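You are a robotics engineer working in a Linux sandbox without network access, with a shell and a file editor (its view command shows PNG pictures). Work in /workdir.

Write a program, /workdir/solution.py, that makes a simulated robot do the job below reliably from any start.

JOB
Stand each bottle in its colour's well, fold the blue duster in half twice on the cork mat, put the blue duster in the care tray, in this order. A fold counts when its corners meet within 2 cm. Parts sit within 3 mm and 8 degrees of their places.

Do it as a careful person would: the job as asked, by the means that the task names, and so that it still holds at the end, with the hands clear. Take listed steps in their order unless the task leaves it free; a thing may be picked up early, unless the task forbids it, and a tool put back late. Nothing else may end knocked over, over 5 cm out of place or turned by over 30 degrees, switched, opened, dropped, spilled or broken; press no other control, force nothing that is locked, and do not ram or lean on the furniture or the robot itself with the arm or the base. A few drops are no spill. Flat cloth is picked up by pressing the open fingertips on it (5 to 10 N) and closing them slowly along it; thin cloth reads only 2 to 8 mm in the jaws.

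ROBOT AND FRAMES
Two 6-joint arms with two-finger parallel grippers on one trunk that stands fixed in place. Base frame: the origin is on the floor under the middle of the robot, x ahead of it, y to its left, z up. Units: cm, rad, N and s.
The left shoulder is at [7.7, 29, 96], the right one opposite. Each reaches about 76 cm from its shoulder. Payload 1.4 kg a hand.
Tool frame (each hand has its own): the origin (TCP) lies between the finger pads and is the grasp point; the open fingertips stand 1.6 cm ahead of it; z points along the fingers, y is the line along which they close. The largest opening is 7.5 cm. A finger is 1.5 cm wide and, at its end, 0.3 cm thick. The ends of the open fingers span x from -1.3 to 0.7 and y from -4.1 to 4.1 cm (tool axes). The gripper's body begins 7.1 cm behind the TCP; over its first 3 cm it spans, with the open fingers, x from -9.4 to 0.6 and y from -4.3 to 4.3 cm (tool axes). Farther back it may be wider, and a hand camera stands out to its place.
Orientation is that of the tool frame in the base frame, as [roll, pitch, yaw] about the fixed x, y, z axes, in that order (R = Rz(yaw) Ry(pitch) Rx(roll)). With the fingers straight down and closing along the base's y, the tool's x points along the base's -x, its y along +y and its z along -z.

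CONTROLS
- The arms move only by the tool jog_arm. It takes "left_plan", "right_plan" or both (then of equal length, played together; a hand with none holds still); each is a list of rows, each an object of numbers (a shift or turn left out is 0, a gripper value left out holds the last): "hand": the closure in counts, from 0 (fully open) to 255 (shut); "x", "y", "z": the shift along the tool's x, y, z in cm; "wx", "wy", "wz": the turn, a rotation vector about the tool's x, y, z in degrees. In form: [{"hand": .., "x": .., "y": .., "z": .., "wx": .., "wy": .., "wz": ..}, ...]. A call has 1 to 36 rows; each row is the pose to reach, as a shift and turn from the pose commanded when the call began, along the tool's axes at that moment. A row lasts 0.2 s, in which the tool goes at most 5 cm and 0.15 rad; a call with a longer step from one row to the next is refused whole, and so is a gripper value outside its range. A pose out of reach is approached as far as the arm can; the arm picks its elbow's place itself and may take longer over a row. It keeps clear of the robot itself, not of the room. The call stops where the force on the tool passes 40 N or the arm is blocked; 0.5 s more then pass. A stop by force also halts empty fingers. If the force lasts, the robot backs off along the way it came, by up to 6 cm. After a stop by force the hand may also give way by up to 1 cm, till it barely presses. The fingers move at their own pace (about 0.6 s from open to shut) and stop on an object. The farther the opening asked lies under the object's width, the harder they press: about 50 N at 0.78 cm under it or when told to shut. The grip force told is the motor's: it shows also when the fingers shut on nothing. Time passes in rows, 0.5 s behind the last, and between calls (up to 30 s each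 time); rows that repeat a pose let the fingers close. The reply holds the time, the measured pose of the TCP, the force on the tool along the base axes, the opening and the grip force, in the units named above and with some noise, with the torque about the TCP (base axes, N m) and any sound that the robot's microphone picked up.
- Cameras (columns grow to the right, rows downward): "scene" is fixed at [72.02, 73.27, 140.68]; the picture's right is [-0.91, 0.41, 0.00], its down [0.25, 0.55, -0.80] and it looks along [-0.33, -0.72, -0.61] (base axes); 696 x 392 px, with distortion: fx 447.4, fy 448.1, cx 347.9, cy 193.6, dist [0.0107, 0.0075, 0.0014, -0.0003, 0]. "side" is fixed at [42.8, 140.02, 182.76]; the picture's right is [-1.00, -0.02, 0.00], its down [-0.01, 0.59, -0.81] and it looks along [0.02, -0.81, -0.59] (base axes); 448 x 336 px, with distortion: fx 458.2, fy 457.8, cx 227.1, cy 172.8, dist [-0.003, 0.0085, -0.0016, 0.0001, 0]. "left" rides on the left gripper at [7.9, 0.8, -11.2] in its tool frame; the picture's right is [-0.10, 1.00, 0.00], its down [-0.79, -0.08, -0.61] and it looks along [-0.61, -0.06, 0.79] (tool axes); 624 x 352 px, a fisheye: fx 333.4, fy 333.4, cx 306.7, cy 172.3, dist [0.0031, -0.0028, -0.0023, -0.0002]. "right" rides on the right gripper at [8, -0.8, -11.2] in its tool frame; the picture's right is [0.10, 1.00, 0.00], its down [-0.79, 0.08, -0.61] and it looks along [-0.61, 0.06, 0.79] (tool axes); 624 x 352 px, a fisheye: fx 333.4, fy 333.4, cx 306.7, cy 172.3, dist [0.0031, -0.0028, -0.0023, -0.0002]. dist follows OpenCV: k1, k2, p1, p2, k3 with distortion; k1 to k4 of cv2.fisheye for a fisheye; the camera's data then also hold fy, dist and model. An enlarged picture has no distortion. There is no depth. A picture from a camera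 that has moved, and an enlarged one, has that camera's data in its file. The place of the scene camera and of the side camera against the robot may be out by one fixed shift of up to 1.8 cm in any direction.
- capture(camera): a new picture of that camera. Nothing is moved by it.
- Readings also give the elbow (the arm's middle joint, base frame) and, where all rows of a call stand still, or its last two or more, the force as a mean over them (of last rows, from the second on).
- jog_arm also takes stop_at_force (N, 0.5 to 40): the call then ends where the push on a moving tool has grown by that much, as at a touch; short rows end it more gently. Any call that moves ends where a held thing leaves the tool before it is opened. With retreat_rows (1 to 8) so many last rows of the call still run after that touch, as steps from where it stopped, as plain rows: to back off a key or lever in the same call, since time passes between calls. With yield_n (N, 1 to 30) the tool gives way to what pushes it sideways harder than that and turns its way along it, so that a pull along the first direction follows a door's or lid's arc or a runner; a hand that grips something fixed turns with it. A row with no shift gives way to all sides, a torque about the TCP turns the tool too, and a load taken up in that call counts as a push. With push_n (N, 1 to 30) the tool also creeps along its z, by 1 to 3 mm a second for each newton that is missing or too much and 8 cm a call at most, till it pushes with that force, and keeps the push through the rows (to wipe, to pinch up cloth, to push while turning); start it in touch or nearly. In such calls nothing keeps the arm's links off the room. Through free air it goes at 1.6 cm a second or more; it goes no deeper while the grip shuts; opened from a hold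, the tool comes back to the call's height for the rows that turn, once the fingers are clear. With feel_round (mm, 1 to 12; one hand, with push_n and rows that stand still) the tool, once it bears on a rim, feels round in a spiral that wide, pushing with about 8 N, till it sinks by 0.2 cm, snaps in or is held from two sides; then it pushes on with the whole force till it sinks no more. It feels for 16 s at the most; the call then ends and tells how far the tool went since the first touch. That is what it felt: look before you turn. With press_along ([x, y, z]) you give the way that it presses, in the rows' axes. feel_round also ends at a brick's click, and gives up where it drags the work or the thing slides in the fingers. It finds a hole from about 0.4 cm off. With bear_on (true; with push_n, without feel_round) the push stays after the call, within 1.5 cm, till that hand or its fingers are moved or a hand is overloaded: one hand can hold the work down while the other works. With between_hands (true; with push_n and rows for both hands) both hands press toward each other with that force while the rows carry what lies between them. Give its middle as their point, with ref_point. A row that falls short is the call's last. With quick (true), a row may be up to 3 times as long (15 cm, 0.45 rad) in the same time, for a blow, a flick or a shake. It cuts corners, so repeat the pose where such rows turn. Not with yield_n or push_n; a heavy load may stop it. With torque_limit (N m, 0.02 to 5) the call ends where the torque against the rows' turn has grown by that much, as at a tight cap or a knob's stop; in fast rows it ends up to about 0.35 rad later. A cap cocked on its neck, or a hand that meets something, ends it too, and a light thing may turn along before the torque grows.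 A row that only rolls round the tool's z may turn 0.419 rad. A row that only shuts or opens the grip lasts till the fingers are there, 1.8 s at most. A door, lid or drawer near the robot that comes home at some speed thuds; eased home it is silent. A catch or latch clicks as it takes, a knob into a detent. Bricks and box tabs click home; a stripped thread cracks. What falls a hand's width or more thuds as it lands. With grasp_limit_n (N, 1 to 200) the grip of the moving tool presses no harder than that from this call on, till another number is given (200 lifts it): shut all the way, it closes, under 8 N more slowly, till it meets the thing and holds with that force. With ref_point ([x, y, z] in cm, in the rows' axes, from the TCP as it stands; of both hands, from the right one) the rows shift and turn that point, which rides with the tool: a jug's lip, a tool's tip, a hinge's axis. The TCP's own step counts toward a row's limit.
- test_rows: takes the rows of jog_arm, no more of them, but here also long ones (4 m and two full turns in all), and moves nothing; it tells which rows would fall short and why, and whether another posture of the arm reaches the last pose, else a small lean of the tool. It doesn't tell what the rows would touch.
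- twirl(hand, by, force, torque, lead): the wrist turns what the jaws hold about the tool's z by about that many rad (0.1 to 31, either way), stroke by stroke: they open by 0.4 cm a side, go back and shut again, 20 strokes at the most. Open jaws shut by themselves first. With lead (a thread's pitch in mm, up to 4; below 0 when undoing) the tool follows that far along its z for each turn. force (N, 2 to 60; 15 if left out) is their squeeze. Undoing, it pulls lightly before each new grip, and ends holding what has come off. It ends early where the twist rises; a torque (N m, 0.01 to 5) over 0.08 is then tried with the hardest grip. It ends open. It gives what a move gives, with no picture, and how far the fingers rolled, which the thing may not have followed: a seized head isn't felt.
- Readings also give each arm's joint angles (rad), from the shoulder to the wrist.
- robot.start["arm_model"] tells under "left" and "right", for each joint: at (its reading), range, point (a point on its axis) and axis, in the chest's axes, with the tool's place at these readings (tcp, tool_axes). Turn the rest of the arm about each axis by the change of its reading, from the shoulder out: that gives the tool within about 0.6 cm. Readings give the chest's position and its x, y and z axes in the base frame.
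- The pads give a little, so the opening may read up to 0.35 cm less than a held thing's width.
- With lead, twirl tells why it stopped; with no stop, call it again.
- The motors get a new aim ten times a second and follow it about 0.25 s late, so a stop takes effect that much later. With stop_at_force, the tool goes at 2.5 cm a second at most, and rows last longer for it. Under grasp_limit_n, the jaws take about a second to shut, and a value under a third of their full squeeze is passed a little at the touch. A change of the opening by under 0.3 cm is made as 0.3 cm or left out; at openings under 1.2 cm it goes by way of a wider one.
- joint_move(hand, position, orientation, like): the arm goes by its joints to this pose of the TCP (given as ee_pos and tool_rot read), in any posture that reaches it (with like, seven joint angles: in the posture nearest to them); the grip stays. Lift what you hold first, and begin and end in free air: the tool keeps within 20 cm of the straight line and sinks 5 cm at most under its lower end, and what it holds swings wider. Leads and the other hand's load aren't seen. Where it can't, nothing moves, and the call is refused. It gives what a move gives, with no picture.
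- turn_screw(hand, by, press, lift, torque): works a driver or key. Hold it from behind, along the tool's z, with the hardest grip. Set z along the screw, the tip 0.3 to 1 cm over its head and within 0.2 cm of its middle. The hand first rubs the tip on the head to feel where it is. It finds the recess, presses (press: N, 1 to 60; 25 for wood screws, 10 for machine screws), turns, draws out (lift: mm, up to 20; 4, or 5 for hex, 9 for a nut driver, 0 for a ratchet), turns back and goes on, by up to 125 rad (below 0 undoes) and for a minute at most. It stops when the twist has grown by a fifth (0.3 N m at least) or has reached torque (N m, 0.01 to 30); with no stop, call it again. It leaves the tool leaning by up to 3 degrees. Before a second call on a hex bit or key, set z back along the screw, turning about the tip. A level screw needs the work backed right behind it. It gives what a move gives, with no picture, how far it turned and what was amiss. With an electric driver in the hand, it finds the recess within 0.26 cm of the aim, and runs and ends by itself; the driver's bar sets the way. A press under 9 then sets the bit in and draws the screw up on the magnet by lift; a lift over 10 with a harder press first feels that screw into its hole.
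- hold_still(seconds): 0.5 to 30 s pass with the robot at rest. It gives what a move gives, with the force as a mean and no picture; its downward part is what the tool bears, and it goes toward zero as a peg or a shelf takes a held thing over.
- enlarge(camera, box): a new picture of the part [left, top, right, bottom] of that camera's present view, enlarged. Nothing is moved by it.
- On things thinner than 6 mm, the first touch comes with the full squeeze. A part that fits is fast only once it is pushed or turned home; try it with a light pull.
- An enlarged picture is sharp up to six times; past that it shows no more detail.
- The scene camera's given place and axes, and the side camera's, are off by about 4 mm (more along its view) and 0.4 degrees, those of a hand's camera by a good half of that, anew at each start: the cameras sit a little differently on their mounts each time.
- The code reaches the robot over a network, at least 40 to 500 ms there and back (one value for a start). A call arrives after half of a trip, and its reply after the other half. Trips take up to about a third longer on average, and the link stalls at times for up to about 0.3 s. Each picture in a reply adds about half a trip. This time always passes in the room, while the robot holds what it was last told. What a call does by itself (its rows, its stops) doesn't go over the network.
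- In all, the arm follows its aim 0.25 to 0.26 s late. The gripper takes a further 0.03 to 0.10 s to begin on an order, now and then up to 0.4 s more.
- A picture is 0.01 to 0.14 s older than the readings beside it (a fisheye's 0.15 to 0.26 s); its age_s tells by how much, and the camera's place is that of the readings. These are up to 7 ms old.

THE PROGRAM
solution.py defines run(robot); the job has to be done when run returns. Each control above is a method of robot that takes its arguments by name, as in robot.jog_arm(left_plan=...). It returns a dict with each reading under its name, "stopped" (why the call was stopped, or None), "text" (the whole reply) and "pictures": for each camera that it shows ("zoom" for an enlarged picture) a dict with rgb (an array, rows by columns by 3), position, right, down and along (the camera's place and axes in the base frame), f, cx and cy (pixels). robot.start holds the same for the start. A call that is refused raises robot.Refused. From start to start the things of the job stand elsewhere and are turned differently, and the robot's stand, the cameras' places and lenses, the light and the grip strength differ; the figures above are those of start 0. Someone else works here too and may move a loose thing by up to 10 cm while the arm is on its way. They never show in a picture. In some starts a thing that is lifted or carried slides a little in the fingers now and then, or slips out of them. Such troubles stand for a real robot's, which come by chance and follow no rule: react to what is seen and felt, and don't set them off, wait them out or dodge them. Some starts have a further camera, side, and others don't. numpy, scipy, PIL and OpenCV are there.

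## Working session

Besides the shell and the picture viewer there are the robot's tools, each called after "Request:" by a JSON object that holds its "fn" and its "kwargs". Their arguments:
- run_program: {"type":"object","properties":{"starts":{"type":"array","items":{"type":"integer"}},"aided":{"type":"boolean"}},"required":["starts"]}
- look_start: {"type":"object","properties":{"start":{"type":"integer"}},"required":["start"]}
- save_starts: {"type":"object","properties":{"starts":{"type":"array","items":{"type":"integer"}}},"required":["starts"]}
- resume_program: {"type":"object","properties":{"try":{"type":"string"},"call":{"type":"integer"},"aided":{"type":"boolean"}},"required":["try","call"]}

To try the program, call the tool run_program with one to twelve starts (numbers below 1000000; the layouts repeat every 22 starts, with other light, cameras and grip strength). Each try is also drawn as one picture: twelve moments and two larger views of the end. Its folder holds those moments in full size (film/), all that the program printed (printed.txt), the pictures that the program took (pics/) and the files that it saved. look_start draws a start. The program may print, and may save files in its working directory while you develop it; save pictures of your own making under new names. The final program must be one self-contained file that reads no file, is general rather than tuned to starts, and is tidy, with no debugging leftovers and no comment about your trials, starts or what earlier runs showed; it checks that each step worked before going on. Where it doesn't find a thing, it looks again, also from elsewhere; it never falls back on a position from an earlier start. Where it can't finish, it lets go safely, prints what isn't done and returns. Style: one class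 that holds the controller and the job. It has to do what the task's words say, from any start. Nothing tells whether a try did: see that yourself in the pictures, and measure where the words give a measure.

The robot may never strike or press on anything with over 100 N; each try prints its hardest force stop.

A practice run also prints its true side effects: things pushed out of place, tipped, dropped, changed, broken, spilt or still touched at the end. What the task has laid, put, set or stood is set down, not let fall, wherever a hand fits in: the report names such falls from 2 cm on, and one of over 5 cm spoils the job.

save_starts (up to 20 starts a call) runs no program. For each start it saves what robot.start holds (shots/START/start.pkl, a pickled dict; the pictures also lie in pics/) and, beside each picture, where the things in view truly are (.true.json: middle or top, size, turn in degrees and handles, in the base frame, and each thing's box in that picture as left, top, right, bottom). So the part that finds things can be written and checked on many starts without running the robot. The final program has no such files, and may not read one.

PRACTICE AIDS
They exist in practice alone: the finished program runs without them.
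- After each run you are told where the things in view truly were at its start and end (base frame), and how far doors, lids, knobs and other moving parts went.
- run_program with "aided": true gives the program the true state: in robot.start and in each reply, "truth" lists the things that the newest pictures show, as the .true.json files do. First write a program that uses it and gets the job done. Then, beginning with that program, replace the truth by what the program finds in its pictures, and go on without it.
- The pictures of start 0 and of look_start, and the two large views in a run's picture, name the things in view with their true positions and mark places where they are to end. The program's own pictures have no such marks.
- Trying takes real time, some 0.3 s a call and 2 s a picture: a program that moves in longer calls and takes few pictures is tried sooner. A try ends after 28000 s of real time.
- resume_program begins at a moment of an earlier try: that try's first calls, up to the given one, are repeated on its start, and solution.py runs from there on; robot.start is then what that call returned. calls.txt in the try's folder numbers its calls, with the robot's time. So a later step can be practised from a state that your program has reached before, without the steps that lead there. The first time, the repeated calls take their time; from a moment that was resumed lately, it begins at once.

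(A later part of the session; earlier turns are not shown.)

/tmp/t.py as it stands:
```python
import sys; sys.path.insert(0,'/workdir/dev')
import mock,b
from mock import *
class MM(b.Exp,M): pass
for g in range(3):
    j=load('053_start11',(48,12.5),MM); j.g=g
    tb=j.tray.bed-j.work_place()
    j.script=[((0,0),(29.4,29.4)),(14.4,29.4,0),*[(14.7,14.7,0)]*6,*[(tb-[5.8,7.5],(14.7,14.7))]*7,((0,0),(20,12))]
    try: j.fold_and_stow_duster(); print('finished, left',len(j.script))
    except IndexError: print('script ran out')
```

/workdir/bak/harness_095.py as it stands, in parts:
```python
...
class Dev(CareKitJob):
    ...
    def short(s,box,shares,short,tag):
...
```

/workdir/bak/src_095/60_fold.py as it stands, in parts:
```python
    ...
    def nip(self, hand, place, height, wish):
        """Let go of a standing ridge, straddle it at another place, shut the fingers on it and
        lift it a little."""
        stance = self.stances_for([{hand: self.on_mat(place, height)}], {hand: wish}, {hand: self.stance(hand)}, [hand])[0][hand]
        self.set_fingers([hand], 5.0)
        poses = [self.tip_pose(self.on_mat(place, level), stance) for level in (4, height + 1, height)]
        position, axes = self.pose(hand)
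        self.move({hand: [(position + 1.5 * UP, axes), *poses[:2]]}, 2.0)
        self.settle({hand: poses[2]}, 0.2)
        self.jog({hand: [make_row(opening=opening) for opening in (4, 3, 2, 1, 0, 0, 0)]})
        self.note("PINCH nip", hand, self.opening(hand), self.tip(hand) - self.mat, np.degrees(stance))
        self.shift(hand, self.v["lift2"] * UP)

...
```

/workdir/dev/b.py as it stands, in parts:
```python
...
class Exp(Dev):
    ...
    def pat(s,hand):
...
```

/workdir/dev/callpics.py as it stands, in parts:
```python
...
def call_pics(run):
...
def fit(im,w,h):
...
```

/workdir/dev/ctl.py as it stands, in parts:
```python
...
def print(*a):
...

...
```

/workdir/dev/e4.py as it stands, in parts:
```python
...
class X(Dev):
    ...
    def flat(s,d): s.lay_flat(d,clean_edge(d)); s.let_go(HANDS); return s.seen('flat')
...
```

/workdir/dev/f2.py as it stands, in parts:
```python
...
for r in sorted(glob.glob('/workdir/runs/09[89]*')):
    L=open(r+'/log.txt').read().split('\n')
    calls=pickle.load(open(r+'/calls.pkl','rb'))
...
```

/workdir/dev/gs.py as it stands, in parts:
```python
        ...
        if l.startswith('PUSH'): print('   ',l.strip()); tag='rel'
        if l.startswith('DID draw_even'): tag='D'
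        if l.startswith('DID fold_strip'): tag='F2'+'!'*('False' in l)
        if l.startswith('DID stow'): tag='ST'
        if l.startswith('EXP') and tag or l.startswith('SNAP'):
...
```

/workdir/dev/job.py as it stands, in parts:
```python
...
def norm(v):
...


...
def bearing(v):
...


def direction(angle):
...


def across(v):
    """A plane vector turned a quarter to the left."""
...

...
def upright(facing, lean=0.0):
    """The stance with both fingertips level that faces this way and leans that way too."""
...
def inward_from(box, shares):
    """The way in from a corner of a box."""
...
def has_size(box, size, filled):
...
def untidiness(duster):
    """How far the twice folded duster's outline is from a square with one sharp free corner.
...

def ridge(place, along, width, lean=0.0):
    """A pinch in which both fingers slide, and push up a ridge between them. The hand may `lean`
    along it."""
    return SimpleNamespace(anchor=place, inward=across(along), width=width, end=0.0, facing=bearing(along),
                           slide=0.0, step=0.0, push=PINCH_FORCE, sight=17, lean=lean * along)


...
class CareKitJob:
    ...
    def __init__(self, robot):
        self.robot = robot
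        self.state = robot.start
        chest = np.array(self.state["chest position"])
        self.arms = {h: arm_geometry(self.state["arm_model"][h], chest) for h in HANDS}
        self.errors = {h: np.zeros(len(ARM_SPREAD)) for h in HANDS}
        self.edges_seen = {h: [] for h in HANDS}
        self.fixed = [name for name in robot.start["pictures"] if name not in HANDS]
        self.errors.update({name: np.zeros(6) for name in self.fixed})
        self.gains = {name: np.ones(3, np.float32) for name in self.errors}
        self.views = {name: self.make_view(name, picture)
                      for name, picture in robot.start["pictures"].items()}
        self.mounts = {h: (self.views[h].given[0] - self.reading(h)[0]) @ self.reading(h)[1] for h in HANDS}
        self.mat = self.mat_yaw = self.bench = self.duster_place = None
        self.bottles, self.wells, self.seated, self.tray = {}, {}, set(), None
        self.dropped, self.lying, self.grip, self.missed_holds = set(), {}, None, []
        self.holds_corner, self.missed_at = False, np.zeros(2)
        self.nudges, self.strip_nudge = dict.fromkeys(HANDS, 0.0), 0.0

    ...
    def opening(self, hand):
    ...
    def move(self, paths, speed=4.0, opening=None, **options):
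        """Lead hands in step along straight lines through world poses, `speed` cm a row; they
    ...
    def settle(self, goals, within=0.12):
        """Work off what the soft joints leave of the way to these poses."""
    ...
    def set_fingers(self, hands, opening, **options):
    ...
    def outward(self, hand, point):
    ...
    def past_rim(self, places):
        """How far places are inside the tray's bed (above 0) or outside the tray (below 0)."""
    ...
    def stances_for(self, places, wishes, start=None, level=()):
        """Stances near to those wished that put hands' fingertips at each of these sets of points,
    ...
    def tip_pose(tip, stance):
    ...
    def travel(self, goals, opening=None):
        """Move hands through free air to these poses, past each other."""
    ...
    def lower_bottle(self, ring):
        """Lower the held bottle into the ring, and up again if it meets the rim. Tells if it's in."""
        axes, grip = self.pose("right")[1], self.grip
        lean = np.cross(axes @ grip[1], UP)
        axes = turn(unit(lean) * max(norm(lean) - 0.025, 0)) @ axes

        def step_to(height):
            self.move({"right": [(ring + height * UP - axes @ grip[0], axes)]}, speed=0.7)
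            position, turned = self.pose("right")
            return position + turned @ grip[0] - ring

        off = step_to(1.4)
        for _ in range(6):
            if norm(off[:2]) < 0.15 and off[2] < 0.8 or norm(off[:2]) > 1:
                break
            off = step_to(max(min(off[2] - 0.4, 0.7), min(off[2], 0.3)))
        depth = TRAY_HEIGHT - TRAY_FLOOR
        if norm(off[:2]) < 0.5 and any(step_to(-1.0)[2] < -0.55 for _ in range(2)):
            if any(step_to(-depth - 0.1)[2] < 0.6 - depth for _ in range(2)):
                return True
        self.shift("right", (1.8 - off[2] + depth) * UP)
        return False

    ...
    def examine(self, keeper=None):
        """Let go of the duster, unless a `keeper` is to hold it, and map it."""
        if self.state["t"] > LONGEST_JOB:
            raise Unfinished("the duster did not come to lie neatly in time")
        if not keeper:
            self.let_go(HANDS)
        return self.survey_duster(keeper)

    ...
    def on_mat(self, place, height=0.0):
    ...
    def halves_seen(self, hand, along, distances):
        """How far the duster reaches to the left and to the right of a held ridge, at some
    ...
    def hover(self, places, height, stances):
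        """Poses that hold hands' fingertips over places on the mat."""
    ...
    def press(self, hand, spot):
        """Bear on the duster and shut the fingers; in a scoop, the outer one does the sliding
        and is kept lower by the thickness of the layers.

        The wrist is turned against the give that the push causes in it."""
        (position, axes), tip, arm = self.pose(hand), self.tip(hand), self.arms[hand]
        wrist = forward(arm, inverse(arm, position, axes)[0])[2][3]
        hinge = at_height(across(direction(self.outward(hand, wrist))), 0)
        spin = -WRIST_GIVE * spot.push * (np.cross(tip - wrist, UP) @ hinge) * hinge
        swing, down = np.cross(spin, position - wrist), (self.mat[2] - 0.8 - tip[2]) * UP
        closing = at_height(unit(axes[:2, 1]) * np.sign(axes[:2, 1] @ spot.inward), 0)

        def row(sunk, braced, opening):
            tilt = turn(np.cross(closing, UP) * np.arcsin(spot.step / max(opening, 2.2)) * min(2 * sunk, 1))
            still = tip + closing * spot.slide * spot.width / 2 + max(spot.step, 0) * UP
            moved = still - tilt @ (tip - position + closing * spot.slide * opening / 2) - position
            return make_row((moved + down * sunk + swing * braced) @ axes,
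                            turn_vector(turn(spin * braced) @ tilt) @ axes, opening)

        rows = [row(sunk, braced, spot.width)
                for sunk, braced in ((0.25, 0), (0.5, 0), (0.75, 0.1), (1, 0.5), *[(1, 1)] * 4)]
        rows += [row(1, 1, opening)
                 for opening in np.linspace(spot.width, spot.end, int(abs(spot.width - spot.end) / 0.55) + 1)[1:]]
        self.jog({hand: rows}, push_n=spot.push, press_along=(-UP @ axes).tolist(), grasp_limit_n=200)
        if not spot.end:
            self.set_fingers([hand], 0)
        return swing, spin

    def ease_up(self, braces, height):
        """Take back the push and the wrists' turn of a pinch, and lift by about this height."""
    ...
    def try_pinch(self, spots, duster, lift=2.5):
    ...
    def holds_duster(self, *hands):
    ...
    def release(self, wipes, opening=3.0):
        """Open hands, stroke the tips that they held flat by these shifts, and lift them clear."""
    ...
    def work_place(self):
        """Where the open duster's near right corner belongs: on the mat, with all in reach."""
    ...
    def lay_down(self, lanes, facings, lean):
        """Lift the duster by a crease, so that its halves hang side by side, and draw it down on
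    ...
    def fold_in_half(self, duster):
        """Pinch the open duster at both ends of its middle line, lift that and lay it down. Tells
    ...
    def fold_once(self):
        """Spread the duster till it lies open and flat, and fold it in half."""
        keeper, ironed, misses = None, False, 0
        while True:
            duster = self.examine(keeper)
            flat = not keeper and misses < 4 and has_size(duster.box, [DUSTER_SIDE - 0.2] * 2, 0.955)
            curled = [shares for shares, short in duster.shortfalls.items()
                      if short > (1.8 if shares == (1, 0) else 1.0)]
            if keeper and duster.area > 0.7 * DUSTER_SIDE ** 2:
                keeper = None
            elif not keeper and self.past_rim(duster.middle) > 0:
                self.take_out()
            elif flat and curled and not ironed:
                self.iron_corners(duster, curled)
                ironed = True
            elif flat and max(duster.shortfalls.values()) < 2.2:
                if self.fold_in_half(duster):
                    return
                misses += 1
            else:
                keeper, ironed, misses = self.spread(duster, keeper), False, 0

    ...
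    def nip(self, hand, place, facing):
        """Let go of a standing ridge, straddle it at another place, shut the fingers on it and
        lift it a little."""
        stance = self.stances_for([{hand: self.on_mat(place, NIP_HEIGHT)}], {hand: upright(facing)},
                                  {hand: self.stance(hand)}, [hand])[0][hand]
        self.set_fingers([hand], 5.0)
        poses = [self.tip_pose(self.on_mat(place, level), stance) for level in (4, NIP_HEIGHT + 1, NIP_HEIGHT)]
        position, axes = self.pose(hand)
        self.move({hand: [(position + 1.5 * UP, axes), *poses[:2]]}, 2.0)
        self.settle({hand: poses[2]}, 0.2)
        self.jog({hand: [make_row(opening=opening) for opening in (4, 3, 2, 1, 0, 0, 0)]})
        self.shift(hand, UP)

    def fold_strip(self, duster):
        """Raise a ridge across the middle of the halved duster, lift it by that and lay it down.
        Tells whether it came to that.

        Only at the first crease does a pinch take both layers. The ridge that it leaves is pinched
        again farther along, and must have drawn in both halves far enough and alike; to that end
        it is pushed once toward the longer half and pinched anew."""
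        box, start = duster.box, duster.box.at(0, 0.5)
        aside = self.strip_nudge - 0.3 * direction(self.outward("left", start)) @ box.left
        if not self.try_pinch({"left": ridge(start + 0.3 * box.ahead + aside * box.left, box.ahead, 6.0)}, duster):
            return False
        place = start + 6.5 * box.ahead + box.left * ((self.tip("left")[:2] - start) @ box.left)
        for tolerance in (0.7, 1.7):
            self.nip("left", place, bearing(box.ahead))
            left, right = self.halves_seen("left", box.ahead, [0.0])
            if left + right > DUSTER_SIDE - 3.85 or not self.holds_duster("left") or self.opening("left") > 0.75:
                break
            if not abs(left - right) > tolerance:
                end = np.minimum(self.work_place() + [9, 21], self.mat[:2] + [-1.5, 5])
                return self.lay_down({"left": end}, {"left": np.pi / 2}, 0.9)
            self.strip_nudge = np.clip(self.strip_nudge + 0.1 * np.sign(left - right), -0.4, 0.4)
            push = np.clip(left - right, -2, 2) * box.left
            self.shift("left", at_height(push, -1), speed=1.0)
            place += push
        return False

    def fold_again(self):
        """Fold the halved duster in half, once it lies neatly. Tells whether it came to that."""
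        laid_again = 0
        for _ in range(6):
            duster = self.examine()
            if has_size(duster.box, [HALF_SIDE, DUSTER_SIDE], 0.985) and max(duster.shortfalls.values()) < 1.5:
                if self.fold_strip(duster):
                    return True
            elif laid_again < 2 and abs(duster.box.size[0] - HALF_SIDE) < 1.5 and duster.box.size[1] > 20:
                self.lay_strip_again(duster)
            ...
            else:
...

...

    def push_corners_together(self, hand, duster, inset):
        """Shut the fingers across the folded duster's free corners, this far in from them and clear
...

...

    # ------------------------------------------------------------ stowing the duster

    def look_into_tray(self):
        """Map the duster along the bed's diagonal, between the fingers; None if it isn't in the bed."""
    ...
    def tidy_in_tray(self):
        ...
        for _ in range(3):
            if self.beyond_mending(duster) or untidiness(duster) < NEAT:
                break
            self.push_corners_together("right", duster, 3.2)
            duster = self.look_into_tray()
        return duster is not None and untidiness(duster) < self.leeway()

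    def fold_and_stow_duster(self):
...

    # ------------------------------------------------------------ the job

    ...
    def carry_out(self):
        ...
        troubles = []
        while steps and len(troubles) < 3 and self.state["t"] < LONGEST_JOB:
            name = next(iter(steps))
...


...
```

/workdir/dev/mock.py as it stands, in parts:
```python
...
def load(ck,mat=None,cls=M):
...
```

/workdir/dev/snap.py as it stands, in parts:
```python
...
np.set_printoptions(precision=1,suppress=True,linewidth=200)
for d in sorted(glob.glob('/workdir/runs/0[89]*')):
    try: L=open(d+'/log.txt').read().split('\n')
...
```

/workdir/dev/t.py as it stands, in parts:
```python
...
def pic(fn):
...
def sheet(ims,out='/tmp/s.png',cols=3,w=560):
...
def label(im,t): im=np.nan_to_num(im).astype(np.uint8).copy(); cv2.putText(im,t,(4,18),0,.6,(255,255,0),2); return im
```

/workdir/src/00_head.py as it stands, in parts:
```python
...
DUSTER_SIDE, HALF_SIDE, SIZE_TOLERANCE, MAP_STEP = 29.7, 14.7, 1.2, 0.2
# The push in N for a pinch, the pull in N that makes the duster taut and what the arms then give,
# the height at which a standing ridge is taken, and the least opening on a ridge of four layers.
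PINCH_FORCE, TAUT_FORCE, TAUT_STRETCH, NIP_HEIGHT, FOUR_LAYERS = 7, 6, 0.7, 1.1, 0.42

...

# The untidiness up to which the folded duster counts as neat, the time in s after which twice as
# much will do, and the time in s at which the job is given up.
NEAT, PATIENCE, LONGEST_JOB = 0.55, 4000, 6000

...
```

```bash
cd /workdir/dev; cat > f2c.py <<'E'
from callpics import *
rows=pickle.load(open('/tmp/f2.pkl','rb'))
pick=[('265',0),('297',0),('273',0),('293',0),('292',0),('281',1),('288',0),('288',1),('286',0),('291',0),('266',0),('267',0)]
ims=[]
for st,k in pick:
    r,hv,pn,cap,n=[x for x in rows if x[0].endswith(st)][k]
    m,_=call_pics(os.path.basename(r))
    ims.append(label(fit(np.clip(pic(m[cap])['rgb']*1.4,0,255).astype(np.uint8),600,340),st+hv))
sheet(ims,cols=3,w=600)
E
python3 f2c.py; grep -n "def sheet" -A8 t.py
```

```text
12:def sheet(ims,out='/tmp/s.png',cols=3,w=560):
13-    ims=[cv2.resize(np.nan_to_num(i).astype(np.uint8),(w,int(w*ims[0].shape[0]/ims[0].shape[1])),interpolation=cv2.INTER_AREA) for i in ims]
14-    while len(ims)%cols: ims.append(ims[0]*0)
15-    cv2.imwrite(out,np.vstack([np.hstack(ims[i:i+cols]) for i in range(0,len(ims),cols)])[:,:,::-1])
16-def label(im,t): im=np.nan_to_num(im).astype(np.uint8).copy(); cv2.putText(im,t,(4,18),0,.6,(255,255,0),2); return im
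```

View /tmp/s.png

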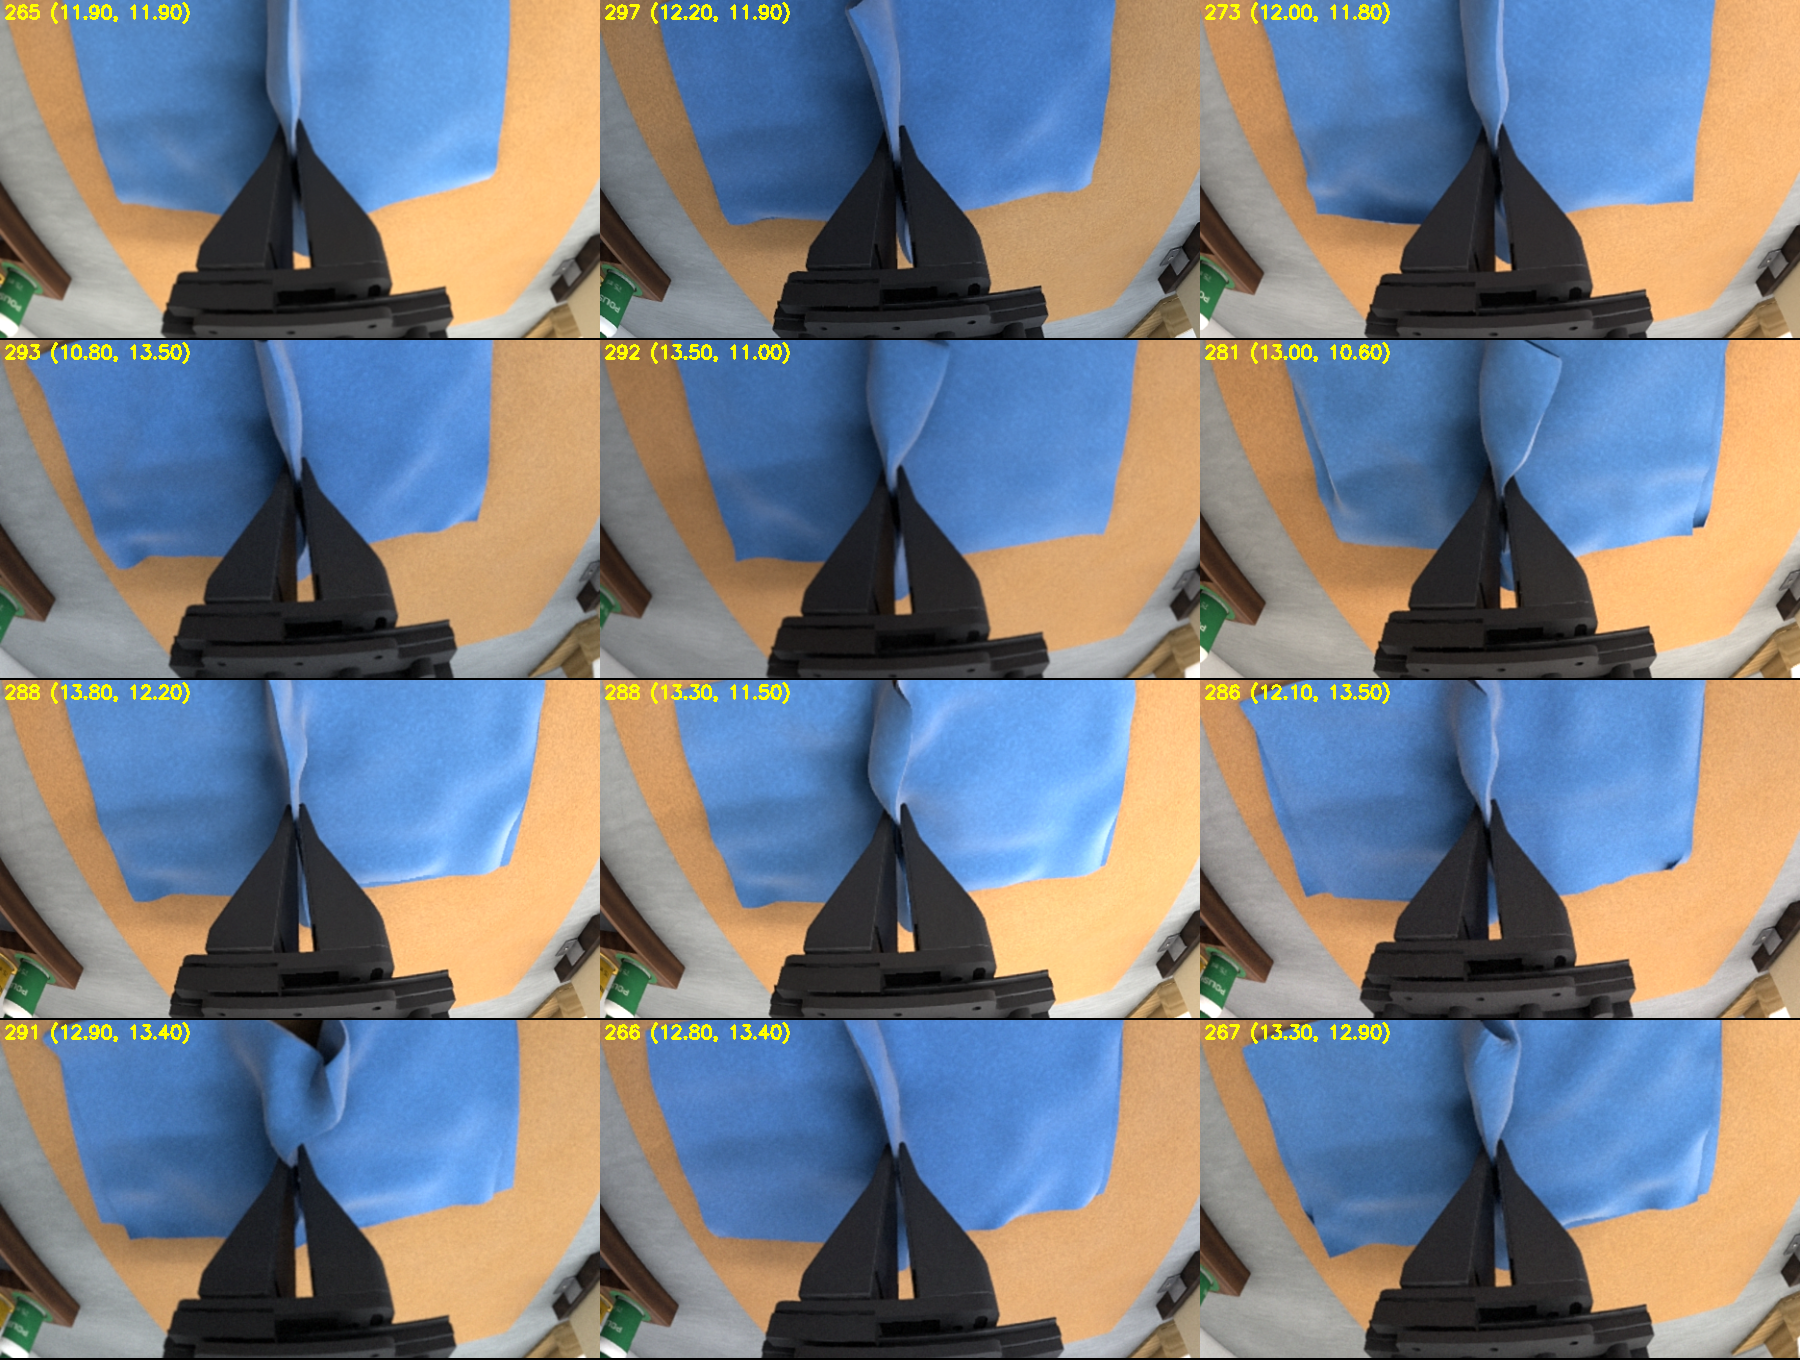

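```bash
cd /workdir/dev; cat > acc.py <<'E'
import glob,re,pickle,sys,os
from job import *
np.set_printoptions(precision=1,suppress=True,linewidth=220,sign=' ')
out=[]
for r in sorted(glob.glob('/workdir/runs/0[89]*')):
    if not os.path.exists(r+'/log.txt'): continue
    L=open(r+'/log.txt').read().split('\n'); prev=''; last=None
    for l in L:
        if l.startswith('SNAP pat'): prev+='P'
        elif l.startswith('PUSH') : prev+='g'
        elif l.startswith('DID stow'): prev='S'
        elif l.startswith('DID fold_strip'): prev='F'
        elif l.startswith('DID draw_even'): prev+='D'
        elif l.startswith('MAP ') and 'area' in l: last=l
        elif l.startswith('EXP ') and last and 'untidy' in l and 'all' in l:
            try:
                k=np.array(eval(l[l.index('[['):l.index(']]')+2])); u=float(l.split('untidy')[1].split()[0])
            except Exception: continue
            if k.shape!=(4,3): continue
            iu=np.triu_indices(4,1); d3=np.sort(norm(k[:,None]-k[None])[iu]); d2=np.sort(norm(k[:,None,:2]-k[None,:,:2])[iu])
            if u<1.0: out.append((l.split()[1],u,d3[5],d2[5],k[:,2].max()-k[:,2].min(),prev,os.path.basename(r),last[last.index('area'):]))
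for o in sorted(out): 
    if o[0]=='tray' or o[1]<0.7: print('%s u%.2f 3d %.1f 2d %.1f dz %.1f %-6s %s %s'%o)
E
python3 acc.py | sed 's/_start/ /; s/hidden//; s/untidy.*//' | cut -c1-150
```

```text
(no output)
```

```bash
cd /workdir/dev; grep -h -A1 "^MAP" ../runs/099_start294/log.txt | tail -8; sed -i 's/l.index(.\[\[.)/l.index("[")/' acc.py; python3 - <<'E'
s=open('acc.py').read()
s=s.replace("""k=np.array(eval(l[l.index("["):l.index(']]')+2]))""","""k=np.array(eval(l[l.index("(("):l.index('))')+2]))""")
open('acc.py','w').write(s)
E
python3 acc.py | sed 's/_start/ /; s/hidden//; s/untidy.*//' | cut -c1-150
```

```text
MAP 283 t 542.30 area 244.88 hidden 63.28 size [15.25 16.28] filled 0.987 short [0.48 0.47 0.79 0.99] untidy 0.98
EXP tray ((-4.30, -34.50, 0.90), (-4.40, -34.80, 1.10), (-5.90, -33.10, 0.40), (-5.10, -33.30, 0.40)) pairs 0.82 all 2.37 untidy 0.98 n 283 283
--
MAP 295 t 574.50 area 240.16 hidden 63.04 size [15.17 15.73] filled 1.006 short [0.19 0.3  0.42 0.75] untidy 0.43
EXP tray ((-5.00, -34.80, 1.50), (-4.80, -34.90, 1.60), (-5.20, -33.90, 0.40), (-5.30, -33.90, 0.60)) pairs 0.24 all 1.61 untidy 0.43 n 295 295
--
MAP 304 t 589.30 area 242.12 hidden 63.28 size [15.24 15.88] filled 1.001 short [0.21 0.38 0.47 0.88] untidy 0.58
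EXP tray ((-4.10, -34.50, 1.00), (-4.10, -34.60, 1.10), (-4.90, -33.20, 0.40), (-4.40, -33.20, 0.40)) pairs 0.50 all 1.76 untidy 0.58 n 304 304
mat u0.24 3d 2.7 2d 2.5 dz 1.2 FDggg  098 271 area 216.92  0.00 size [14.65 14.95] filled 0.990 short [0.21 0.86 0.21 0.42] 
mat u0.24 3d 2.7 2d 2.5 dz 1.2 FDggg  098 271 area 217.28  0.00 size [14.71 14.91] filled 0.990 short [0.09 0.92 0.29 0.4 ] 
mat u0.29 3d 1.6 2d 1.4 dz 0.7 FDgP   099 297 area 230.44  0.00 size [15.4  15.05] filled 0.994 short [0.29 0.53 0.33 1.24] 
mat u0.31 3d 2.1 2d 1.3 dz 1.7 FDg    098 275 area 225.24  0.00 size [15.21 14.67] filled 1.009 short [0.31 0.7  0.3  0.76] 
mat u0.32 3d 0.9 2d 0.8 dz 0.7 FDgP   099 294 area 227.28  0.00 size [14.92 15.19] filled 1.003 short [0.32 0.51 0.45 0.7 ] 
mat u0.37 3d 4.5 2d 4.5 dz 0.9 FDggP  099 291 area 220.52  0.00 size [15.24 14.57] filled 0.993 short [0.37 0.3  0.8  0.8 ] 
mat u0.38 3d 2.1 2d 1.1 dz 1.9 FDgg   098 275 area 223.96  0.00 size [15.15 14.69] filled 1.007 short [0.38 0.75 0.48 0.73] 
mat u0.40 3d 1.1 2d 1.0 dz 0.8 FD     098 233 area 229.68  0.00 size [15.25 15.04] filled 1.001 short [0.4  0.32 0.55 0.72] 
mat u0.45 3d 1.1 2d 0.9 dz 0.8 F      098 233 area 218.28  0.00 size [14.59 14.83] filled 1.008 short [0.45 0.12 0.24 0.51] 
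mat u0.45 3d 2.2 2d 1.0 dz 2.1 FDggg  098 275 area 221.44  0.00 size [15.15 14.56] filled 1.004 short [0.45 0.74 0.35 0.88] 
mat u0.46 3d 2.2 2d 1.0 dz 2.1 FDggg  098 275 area 221.56  0.00 size [15.13 14.59] filled 1.003 short [0.46 0.74 0.44 0.92] 
mat u0.47 3d 2.2 2d 2.0 dz 0.9 FD     098 271 area 226.40  0.00 size [15.25 15.12] filled 0.982 short [0.47 0.72 0.16 1.32] 
mat u0.48 3d 2.3 2d 1.4 dz 1.8 FDgg   098 271 area 213.68  0.00 size [14.68 14.58] filled 0.999 short [0.48 0.47 0.13 0.81] 
mat u0.48 3d 3.6 2d 3.0 dz 2.0 F      099 292 area 231.40  0.00 size [15.69 14.93] filled 0.988 short [0.48 0.95 0.31 1.31] 
mat u0.50 3d 3.2 2d 3.0 dz 1.1 F      098 270 area 218.92  0.00 size [15.01 14.86] filled 0.981 short [0.5  1.59 0.41 1.08] 
mat u0.51 3d 1.3 2d 1.1 dz 0.8 FD     099 294 area 234.88  2.16 size [15.16 15.52] filled 0.998 short [0.51 0.54 0.63 0.85] 
mat u0.52 3d 2.5 2d 1.8 dz 1.8 F      098 267 area 213.88  0.00 size [15.34 14.24] filled 0.979 short [0.52 0.48 0.73 1.1 ] 
mat u0.54 3d 2.4 2d 1.7 dz 1.7 F      098 267 area 219.84  0.00 size [15.6  14.38] filled 0.980 short [0.54 0.7  0.79 1.37] 
mat u0.54 3d 5.9 2d 5.9 dz 0.6 F      099 286 area 225.68  0.00 size [15.74 14.52] filled 0.987 short [0.54 0.66 0.82 1.04] 
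mat u0.56 3d 2.5 2d 2.2 dz 1.6 FDg    098 265 area 203.76  0.00 size [14.66 14.12] filled 0.985 short [0.56 0.92 0.57 0.41] 
mat u0.58 3d 2.0 2d 1.7 dz 1.2 FD     099 297 area 236.32  0.00 size [15.75 15.26] filled 0.983 short [0.58 0.9  0.64 1.52] 
mat u0.59 3d 1.9 2d 1.5 dz 1.4 FD     098 273 area 235.00  0.00 size [15.23 15.53] filled 0.994 short [0.59 0.79 0.81 1.  ] 
mat u0.61 3d 1.2 2d 1.0 dz 0.8 F      099 294 area 221.84  0.00 size [14.51 15.17] filled 1.007 short [0.61 0.35 0.5  0.52] 
mat u0.61 3d 2.5 2d 2.4 dz 0.6 FD     098 265 area 214.68  0.00 size [15.56 13.92] filled 0.991 short [0.61 0.99 0.67 0.2 ] 
mat u0.63 3d 2.0 2d 0.8 dz 1.8 FDg    098 271 area 217.48  0.00 size [14.61 15.01] filled 0.992 short [0.63 0.3  0.15 0.89] 
mat u0.63 3d 2.0 2d 1.4 dz 1.5 F      098 273 area 223.08  0.00 size [14.62 15.28] filled 0.998 short [0.63 0.8  0.77 0.52] 
mat u0.63 3d 2.1 2d 1.7 dz 1.2 FDg    098 233 area 226.76  0.00 size [15.17 14.94] filled 1.001 short [0.63 0.29 0.6  1.01] 
mat u0.65 3d 2.9 2d 2.7 dz 1.2 FD     098 270 area 220.12  0.00 size [15.48 14.6 ] filled 0.974 short [0.62 1.19 0.71 1.7 ] 
mat u0.65 3d 5.3 2d 5.2 dz 0.9 FDgg   099 286 area 225.12  0.00 size [15.12 14.98] filled 0.994 short [0.65 0.57 0.76 1.27] 
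mat u0.68 3d 2.5 2d 2.4 dz 1.3 FD     098 275 area 229.60  0.00 size [15.76 14.71] filled 0.990 short [0.68 1.01 0.45 1.02] 
tray u0.03 3d 1.3 2d 1.1 dz 0.7 Sgggg  098 273 area 232.64  63.44 size [15.29 15.23] filled 0.999 short [-0.61  0.28  1.32  0.46] 
tray u0.05 3d 1.3 2d 1.1 dz 0.7 Sg     098 273 area 233.12  61.60 size [15.28 15.28] filled 0.998 short [-0.52  0.25  1.24  0.48] 
tray u0.06 3d 1.3 2d 1.1 dz 0.7 S      098 273 area 232.64  63.84 size [15.3  15.24] filled 0.998 short [-0.51  0.25  1.36  0.45] 
tray u0.11 3d 1.3 2d 1.1 dz 0.7 Sggg   098 273 area 233.40  63.52 size [15.36 15.26] filled 0.995 short [-0.68  0.41  1.3   0.43] 
tray u0.11 3d 1.7 2d 1.5 dz 1.2 Sgggg  098 265 area 228.68  59.44 size [15.41 14.86] filled 0.999 short [-0.05  0.86  0.33  0.42] 
tray u0.12 3d 1.3 2d 1.1 dz 0.7 Sgg    098 273 area 233.00  59.28 size [15.32 15.28] filled 0.995 short [-0.55  0.37  1.34  0.47] 
tray u0.13 3d 1.3 2d 1.1 dz 0.7 Sgggg  098 273 area 233.72  61.44 size [15.34 15.32] filled 0.995 short [-0.68  0.37  1.3   0.45] 
tray u0.22 3d 1.7 2d 1.5 dz 1.2 Sggg   098 265 area 230.76  60.48 size [15.52 14.87] filled 1.000 short [0.13 0.81 0.36 0.33] 
tray u0.30 3d 1.7 2d 1.5 dz 1.2 Sg     098 265 area 229.96  59.36 size [15.45 14.88] filled 1.000 short [0.3  0.86 0.37 0.3 ] 
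tray u0.31 3d 2.2 2d 1.4 dz 2.1 Sg     099 297 area 237.20  67.28 size [15.61 15.35] filled 0.990 short [-1.2   1.1   0.54  0.64] 
tray u0.32 3d 1.6 2d 1.4 dz 1.0 S      098 265 area 230.16  57.36 size [15.62 14.83] filled 0.993 short [0.07 1.06 0.65 0.53] 
tray u0.32 3d 1.7 2d 1.5 dz 1.2 Sgg    098 265 area 230.64  59.84 size [15.51 14.88] filled 0.999 short [0.32 0.85 0.33 0.41] 
tray u0.35 3d 1.9 2d 1.2 dz 1.8 Sgggg  098 275 area 236.48  56.72 size [15.65 14.99] filled 1.008 short [-0.15  0.44  0.49  0.86] 
tray u0.36 3d 2.5 2d 0.8 dz 2.4 Sg     099 291 area 230.72  60.80 size [15.25 15.35] filled 0.986 short [-0.02  0.32  0.46  0.92] 
tray u0.37 3d 1.7 2d 1.5 dz 1.2 Sgggg  098 265 area 227.84  59.04 size [15.41 14.78] filled 1.000 short [0.37 0.78 0.44 0.31] 
tray u0.39 3d 1.3 2d 1.0 dz 0.9 S      099 297 area 239.84  65.12 size [15.69 15.25] filled 1.003 short [0.23 0.55 0.68 0.63] 
tray u0.41 3d 1.7 2d 1.6 dz 1.2 S      099 291 area 235.88  59.12 size [15.29 15.51] filled 0.994 short [0.41 0.22 0.45 1.23] 
tray u0.41 3d 1.9 2d 0.9 dz 1.9 Sggg   098 275 area 236.52  57.04 size [15.71 15.04] filled 1.001 short [-0.23  0.44  0.55  0.88] 
tray u0.43 3d 1.6 2d 1.1 dz 1.2 Sg     099 294 area 240.16  63.04 size [15.17 15.73] filled 1.006 short [0.19 0.3  0.42 0.75] 
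tray u0.44 3d 1.7 2d 1.1 dz 1.7 Sg     098 275 area 238.32  57.76 size [15.74 15.07] filled 1.005 short [0.03 0.23 0.52 0.88] 
tray u0.45 3d 1.6 2d 1.3 dz 1.3 S      098 275 area 239.76  57.20 size [15.75 15.2 ] filled 1.002 short [0.27 0.31 0.53 1.  ] 
tray u0.46 3d 1.9 2d 1.2 dz 1.8 Sgggg  098 275 area 237.96  57.36 size [15.76 15.07] filled 1.002 short [-0.22  0.47  0.6   0.94] 
tray u0.48 3d 1.8 2d 1.6 dz 1.0 SgP    099 297 area 244.04  64.40 size [15.64 15.78] filled 0.989 short [0.03 0.85 0.84 0.78] 
tray u0.49 3d 1.8 2d 0.9 dz 1.8 Sgg    098 275 area 238.80  57.04 size [15.79 15.13] filled 1.000 short [-0.19  0.47  0.44  0.94] 
tray u0.53 3d 1.5 2d 1.0 dz 1.1 SgP    099 291 area 236.08  59.60 size [15.35 15.5 ] filled 0.993 short [0.53 0.31 0.47 0.93] 
tray u0.58 3d 1.8 2d 1.6 dz 0.7 SgP    099 294 area 242.12  63.28 size [15.24 15.88] filled 1.001 short [0.21 0.38 0.47 0.88] 
tray u0.58 3d 2.2 2d 1.6 dz 1.6 Sgggg  098 270 area 239.44  56.48 size [15.45 15.72] filled 0.986 short [0.58 0.65 0.52 1.77] 
tray u0.59 3d 2.5 2d 1.9 dz 1.5 Sgggg  098 271 area 244.04  64.32 size [15.35 15.89] filled 1.000 short [-0.54  0.66  0.6   0.9 ] 
tray u0.62 3d 2.5 2d 1.9 dz 1.5 Sggg   098 271 area 243.84  64.72 size [15.41 15.92] filled 0.994 short [-0.52  0.83  0.67  0.95] 
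tray u0.62 3d 2.5 2d 1.9 dz 1.5 Sgggg  098 271 area 243.04  65.44 size [15.4  15.92] filled 0.991 short [-0.59  0.73  0.76  0.93] 
tray u0.63 3d 2.4 2d 1.8 dz 1.5 Sgg    098 270 area 241.16  57.60 size [15.44 15.93] filled 0.981 short [0.6  0.52 0.64 1.72] 
tray u0.64 3d 2.5 2d 1.9 dz 1.5 S      098 271 area 243.52  64.88 size [15.41 15.94] filled 0.992 short [-0.49  0.8   0.8   0.84] 
tray u0.66 3d 2.3 2d 1.8 dz 1.5 Sggg   098 270 area 240.44  57.04 size [15.46 15.92] filled 0.977 short [0.66 0.69 0.63 1.74] 
tray u0.67 3d 2.5 2d 1.9 dz 1.5 Sg     098 271 area 243.64  64.64 size [15.42 15.97] filled 0.990 short [-0.54  0.87  0.77  0.92] 
tray u0.68 3d 2.2 2d 1.6 dz 1.6 Sgggg  098 270 area 239.44  56.56 size [15.45 15.75] filled 0.984 short [0.68 0.58 0.49 1.72] 
tray u0.71 3d 2.5 2d 1.9 dz 1.5 Sgg    098 271 area 244.72  64.80 size [15.39 16.01] filled 0.993 short [-0.53  0.75  0.71  1.01] 
tray u0.79 3d 2.8 2d 2.4 dz 1.5 Sg     098 270 area 240.32  57.84 size [15.31 16.06] filled 0.977 short [0.79 0.58 0.68 1.69] 
tray u0.95 3d 3.3 2d 3.1 dz 1.2 S      098 270 area 242.00  57.92 size [15.5  16.23] filled 0.962 short [0.93 0.56 0.86 1.79] 
tray u0.98 3d 2.4 2d 2.3 dz 0.7 S      099 294 area 244.88  63.28 size [15.25 16.28] filled 0.987 short [0.48 0.47 0.79 0.99] 
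```

```bash
cd /workdir; grep -l "DID take_out" runs/*/log.txt | head; python3 - <<'E'
import re
def sub(fn,pairs):
    s=open(fn).read()
    for a,b in pairs:
        assert s.count(a)==1,(fn,a,s.count(a))
        s=s.replace(a,b)
    open(fn,'w').write(s)
def between(fn,a,b):
    s=open(fn).read(); i=s.index(a); return s[i:s.index(b,i)]
sub('src/00_head.py',[
("""# the height at which a standing ridge is taken, and the least opening on a ridge of four layers.
PINCH_FORCE, TAUT_FORCE, TAUT_STRETCH, NIP_HEIGHT, FOUR_LAYERS = 7, 6, 0.7, 1.1, 0.42""",
"""# how far over a pinch its ridge is taken again, and the least opening on a ridge of four layers.
PINCH_FORCE, TAUT_FORCE, TAUT_STRETCH, NIP_HEIGHT, FOUR_LAYERS = 7, 6, 0.7, 0.8, 0.42"""),
("""# The untidiness up to which the folded duster counts as neat, the time in s after which twice as
# much will do, and the time in s at which the job is given up.
NEAT, PATIENCE, LONGEST_JOB = 0.55, 4000, 6000""",
"""# The untidiness up to which the folded duster counts as neat.
NEAT = 0.55
# The time in s after which the job is given up, by the robot's clock and by the computer's.
LONGEST_JOB, LONGEST_RUN = 10000, 25000""")])
sub('src/20_outline.py',[
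('''def ridge(place, along, width, lean=0.0):
    """A pinch in which both fingers slide, and push up a ridge between them. The hand may `lean`
    along it."""
    return SimpleNamespace(anchor=place, inward=across(along), width=width, end=0.0, facing=bearing(along),
                           slide=0.0, step=0.0, push=PINCH_FORCE, sight=17, lean=lean * along)''',
'''def ridge(place, along, width, lean=0.0, end=0.0, push=PINCH_FORCE):
    """A pinch in which both fingers slide, and push up a ridge between them. The hand may `lean`
    along it. With an `end` equal to `width` it only presses."""
    return SimpleNamespace(anchor=place, inward=across(along), width=width, end=end, facing=bearing(along),
                           slide=0.0, step=0.0, push=push, sight=17, lean=lean * along)''')])
sub('src/30_ctl.py',[
("        self.state = robot.start\n","        self.state, self.begun = robot.start, time.time()\n"),
("        self.holds_corner, self.missed_at = False, np.zeros(2)\n","        self.holds_corner, self.missed_at, self.pressed_at = False, np.zeros(2), None\n")])
sub('src/50_duster.py',[
('if self.state["t"] > LONGEST_JOB:','if self.time_used() > 1:'),
("""            self.set_fingers([hand], 0)
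        return swing, spin""","""            self.set_fingers([hand], 0)
        self.pressed_at = self.tip(hand)
        return swing, spin""")])
f='src/60_fold.py'
sub(f,[
('''        """Spread the duster till it lies open and flat, and fold it in half."""''','''        """Spread the duster till it lies open and flat, and fold it in half."""'''),
("""                if self.fold_in_half(duster):
                    return
""","""                if self.fold_in_half(duster):
                    return True
"""),
("""        stance = self.stances_for([{hand: self.on_mat(place, NIP_HEIGHT)}], {hand: upright(facing)},""",
"""        height = np.clip(self.pressed_at[2] - self.mat[2], -0.6, 0.5) + NIP_HEIGHT
        stance = self.stances_for([{hand: self.on_mat(place, height)}], {hand: upright(facing)},"""),
("for level in (4, NIP_HEIGHT + 1, NIP_HEIGHT)]","for level in (4, height + 1, height)]"),
("self.settle({hand: poses[2]}, 0.2)","self.settle({hand: poses[2]}, 0.15)"),
(between(f,"        Only at the first crease","    def fold_again"),
'''        Only at the first crease does a pinch take both layers. The ridge that it leaves is pinched
        again farther along, and must have drawn in both halves far enough and alike. If they are
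        unlike, the next pinch is begun a little aside."""
        box, start = duster.box, duster.box.at(0, 0.5)
        aside = self.strip_nudge - 0.3 * direction(self.outward("left", start)) @ box.left
        if not self.try_pinch({"left": ridge(start + 0.3 * box.ahead + aside * box.left, box.ahead, 6.0)}, duster):
            return False
        place = start + 6.5 * box.ahead + box.left * ((self.tip("left")[:2] - start) @ box.left)
        self.nip("left", place, bearing(box.ahead))
        left, right = self.halves_seen("left", box.ahead, [0.0])
        if abs(left - right) > 0.6:
            self.strip_nudge = np.clip(self.strip_nudge + 0.3 * (left - right), -0.9, 0.9)
        if (not self.holds_duster("left") or self.opening("left") > 0.75
                or np.fmax(left, right) > HALF_SIDE - 2.5 + self.leeway() or abs(left - right) > 0.5 + self.leeway()):
            return False
        end = np.minimum(self.work_place() + [9, 21], self.mat[:2] + [-1.5, 5])
        return self.lay_down({"left": end}, {"left": np.pi / 2}, 0.9)

'''),
("""        for _ in range(6):
            duster = self.examine()
            if has_size(duster.box, [HALF_SIDE""","""        for _ in range(8):
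            duster = self.examine()
            if has_size(duster.box, [HALF_SIDE"""),
("laid_again < 2 and","laid_again < 3 and"),
(between(f,"    def push_corners_together","    # ------------------------------------------------------------ stowing"),
'''    def pat(self, hand, place, stance):
        """Press a standing ridge flat with the fingers almost shut."""
        self.travel(self.hover({hand: place}, 7, {hand: stance}), 1.2)
        for height in (3.0, 0.9):
            self.move({hand: [self.tip_pose(self.on_mat(place, height), stance)]}, speed=1.5)
        self.ease_up({hand: self.press(hand, ridge(place, direction(stance[2]), 1.2, end=1.2, push=3))}, 4)

    def push_corners_together(self, hand, duster, inset):
        """Shut the fingers across the folded duster's free corners, this far in from them and clear
        of the tray's rim, and pat them flat. Tells whether all four layers came between the fingers."""
        inward = inward_from(duster.box, (1, 1))
        place = duster.box.at(1, 1) + inset * inward
        widths = [width for width in (7.0, 6.0, 5.0)
                  if abs(self.past_rim(place + np.outer([-width / 2, width / 2], across(inward)))).min() > 1.5]
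        if not widths:
            return False
        lean = 0.65 * (self.past_rim(place) > 0)
        held = self.try_pinch({hand: ridge(place, -inward, widths[0], lean)}, duster, 0.5)
        thickness, tip, stance = self.opening(hand), self.tip(hand), self.stance(hand)
        if tip[2] < self.mat[2] + 5:
            self.release({hand: np.zeros(2)}, 1.8)
        if held:
            self.pat(hand, tip[:2], stance)
        return held and thickness > FOUR_LAYERS

    def time_used(self):
        """The share that has passed of the time allowed for the job."""
        return max(self.state["t"] / LONGEST_JOB, (time.time() - self.begun) / LONGEST_RUN)

    def leeway(self):
        """How untidy the folded duster may look: the more, the less time is left to begin anew."""
        return NEAT / max(1 - self.time_used() ** 3, 0.2)

    def beyond_mending(self, duster):
        return duster is None or untidiness(duster) > self.leeway() + 1.5

    def square_up(self):
        """Push the folded duster's corners together till the fingers have felt all four layers there
        and it looks neat. Tells whether the fold will do."""
        duster, felt_all = self.examine(), False
        for inset in (2.4, 2.8, 2.8):
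            if self.beyond_mending(duster):
                break
            felt_all |= self.push_corners_together("left", duster, inset) or self.time_used() > 0.75
            duster = self.examine()
            if felt_all and untidiness(duster) < self.leeway() + 0.25:
                return True
        return False

'''),
("""            if self.beyond_mending(duster) or untidiness(duster) < NEAT:
                break
            self.push_corners_together("right", duster, 3.2)
            duster = self.look_into_tray()
        return duster is not None and untidiness(duster) < self.leeway()
""","""            if self.beyond_mending(duster) or untidiness(duster) < NEAT or self.time_used() > 1:
                break
            self.push_corners_together("right", duster, 3.2)
            duster = self.look_into_tray()
        if duster is None:
            return False
        print(f"The duster lies in the tray, {untidiness(duster):.2f} cm out of square.")
        return untidiness(duster) < self.leeway()
"""),
(between(f,"        while True:\n            self.fold_once()","    # ------------------------------------------------------------ the job"),
'''        steps = {"first fold": self.fold_once, "second fold": self.fold_again, "drawing even": self.draw_even,
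                 "squaring up": self.square_up, "stowing": self.stow, "tidying in the tray": self.tidy_in_tray}
        while failed := next((name for name, step in steps.items() if not step()), None):
            print(f"After {self.state['t']:.0f} s the duster is begun anew: the {failed} fell short.")

'''),
("""while steps and len(troubles) < 3 and self.state["t"] < LONGEST_JOB:""","""while steps and len(troubles) < 5 and self.time_used() < 1:"""),
])
E
sh dev/build.sh; python3 dev/lint.py dev/job.py; grep -n "PATIENCE\|LONGEST\|time_used" dev/job.py; cat dev/mock2.py | head -60
```

```text
runs/098_start233/log.txt
runs/098_start264/log.txt
runs/098_start265/log.txt
runs/098_start267/log.txt
runs/098_start269/log.txt
runs/098_start270/log.txt
runs/098_start271/log.txt
runs/098_start273/log.txt
runs/098_start274/log.txt
runs/098_start275/log.txt
unused local view ring_rim
unused local axis ring_rim
unused local base misfit
unused local spin misfit
unused local chest __init__
unused local reach fit_mat
unused local error misfit
unused local opening move
unused local begin move
unused local origin move
unused local within settle
unused local opening set_fingers
unused local roll reachable
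unused local start stances_for
unused local tip stances_for
unused local tips misfit
unused local changes lead
unused local k lead
unused local every travel
unused local heading park
unused local colour search_well
unused local template search_well
unused local held find_kit
unused local spin bottle_path
unused local position sight_well
unused local axes sight_well
unused local girth sight_well
unused local axis seat_bottle
unused local left plan_raising
unused local merit raise_bottle
unused local around look_at_duster
unused local place survey_duster
unused local view halves_seen
unused local starts halves_seen
unused local height hover
unused local stances hover
unused local row press
unused local height ease_up
unused local swing ease_up
unused local spin ease_up
unused local axes ease_up
unused local way sweep
unused local path sweep
unused local start sweep
unused local first hang
unused local spin hang
unused local side hang
unused local spin spread
unused local facings lay_down
unused local tilt lay_down
unused local span lay_strip
unused local crease lay_strip
unused local middle lay_strip_again
unused local stance nip
unused global run
unknown attrs set()
unused {'__init__', 'carry_out'}
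bad call 1787 park
bad call 1057 park
long []
71:FLATTEST_HOLD, LONGEST_SLIDE, SWING_HEIGHT = 0.8, 1.5, 13.0
92:LONGEST_JOB, LONGEST_RUN = 10000, 25000
1171:                if self.slide() > LONGEST_SLIDE and not risky[first - 1]:
1230:                    or self.slide() > LONGEST_SLIDE or attempt == 3):
1236:            if self.slide() <= LONGEST_SLIDE and ring is not None and self.lower_bottle(ring):
1383:        if self.time_used() > 1:
1822:    def time_used(self):
1824:        return max(self.state["t"] / LONGEST_JOB, (time.time() - self.begun) / LONGEST_RUN)
1828:        return NEAT / max(1 - self.time_used() ** 3, 0.2)
1840:            felt_all |= self.push_corners_together("left", duster, inset) or self.time_used() > 0.75
1882:            if self.beyond_mending(duster) or untidiness(duster) < NEAT or self.time_used() > 1:
1914:        while steps and len(troubles) < 5 and self.time_used() < 1:
from mock import *
import b
class M2(M,b.Exp):
    def aided(s): return False
    def rim_seen(s,*a):
        s.k=getattr(s,'k',0)+1; return 7.2 if s.k==5 else 6.0
for m in [(58,22.5),(43,12.5)]:
    j=load('053_start11',m,M2); j.lift=1; j.stroke=m[0]>50
    tb=j.tray.bed-j.work_place()
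    j.script=[((0,0),(29.4,29.4)),(14.4,29.4,0),*[(14.7,14.7,0)]*5,*[(tb-[5.8,7.5],(14.7,14.7))]*3]
    keep=j.robot.jog_arm
    def jog(keep=keep,j=j,**k):
        r=keep(**k)
        for h in HANDS:
            if r[h+'_gripper_width']==.3: r[h+'_gripper_width']=.35
        return r
    j.robot.jog_arm=jog
    try: j.fold_and_stow_duster()
    except IndexError: print('script ran out',traceback.extract_tb(sys.exc_info()[2])[1].name)
```

```bash
cd /workdir; sed -n '/def stand_bottles/,$p' src/40_bottles.py; sed -n '/def seek_kit/,/^    def /p' src/40_bottles.py; sed -n '/def find_tray/,/^    def /p' src/40_bottles.py
```

```text
    def stand_bottles(self):
        for _ in range(24):
            self.seek_kit()
            self.seated |= {colour for colour, foot in self.bottles.items()
                            if norm(foot[:2] - self.wells[colour][:2]) < 1.2}
            if len(self.seated) == len(COLOURS):
                return
            if self.lying:
                self.raise_bottle(next(iter(self.lying)))
                continue
            plans = {colour: self.plan_bottle(colour) for colour in COLOURS if colour not in self.seated}
            colour = max(plans, key=lambda c: plans[c][0] - 0.02 * self.bottles[c][0])
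            if self.take_bottle(colour, plans[colour][1]):
                self.seat_bottle(colour, plans[colour][1])
            else:
                self.missed_holds.append((colour, plans[colour][1]))
        raise Unfinished("a bottle could not be stood in its well")
    def seek_kit(self):
        """Look for bottles and tray, from more and more places till all are found."""
        for heading in (None, 0.3, -0.1, 0.7):
            if heading is not None:
                self.park("right", heading=heading)
            if norm(self.views["right"].tool[0] - self.reading("right")[0]) > 0.5:
                self.look("right")
            if self.find_kit([*map(self.look, self.fixed), self.views["right"]]):
                return
        raise Unfinished("a bottle or its well was not found")

    def room(self, pose, opening, colour):
    def find_tray(self, views):
        """Find the wells, by their rings or the bottles in them, and from these the tray.

        Tells whether all were seen."""
        for colour in COLOURS:
            if not (self.find_bottle if colour in self.seated else self.find_well)(colour, views):
                return False
            if colour in self.seated:
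                self.wells[colour] = at_height(self.bottles[colour], self.bench + TRAY_HEIGHT)
        rings = np.array(list(self.wells.values()))[:, :2]
        middle = rings.mean(0)
        if norm(rings - middle).max() > 9:
            return False
        away = across(np.linalg.svd(rings - middle)[2][0])
        away *= np.sign(away @ middle)
        self.tray = SimpleNamespace(middle=middle - WELLS_FROM_TRAY_MIDDLE * away,
                                    bed=middle - WELLS_FROM_TRAY_BED * away, yaw=bearing(away))
        return True

    def find_kit(self, views, held=None):
```

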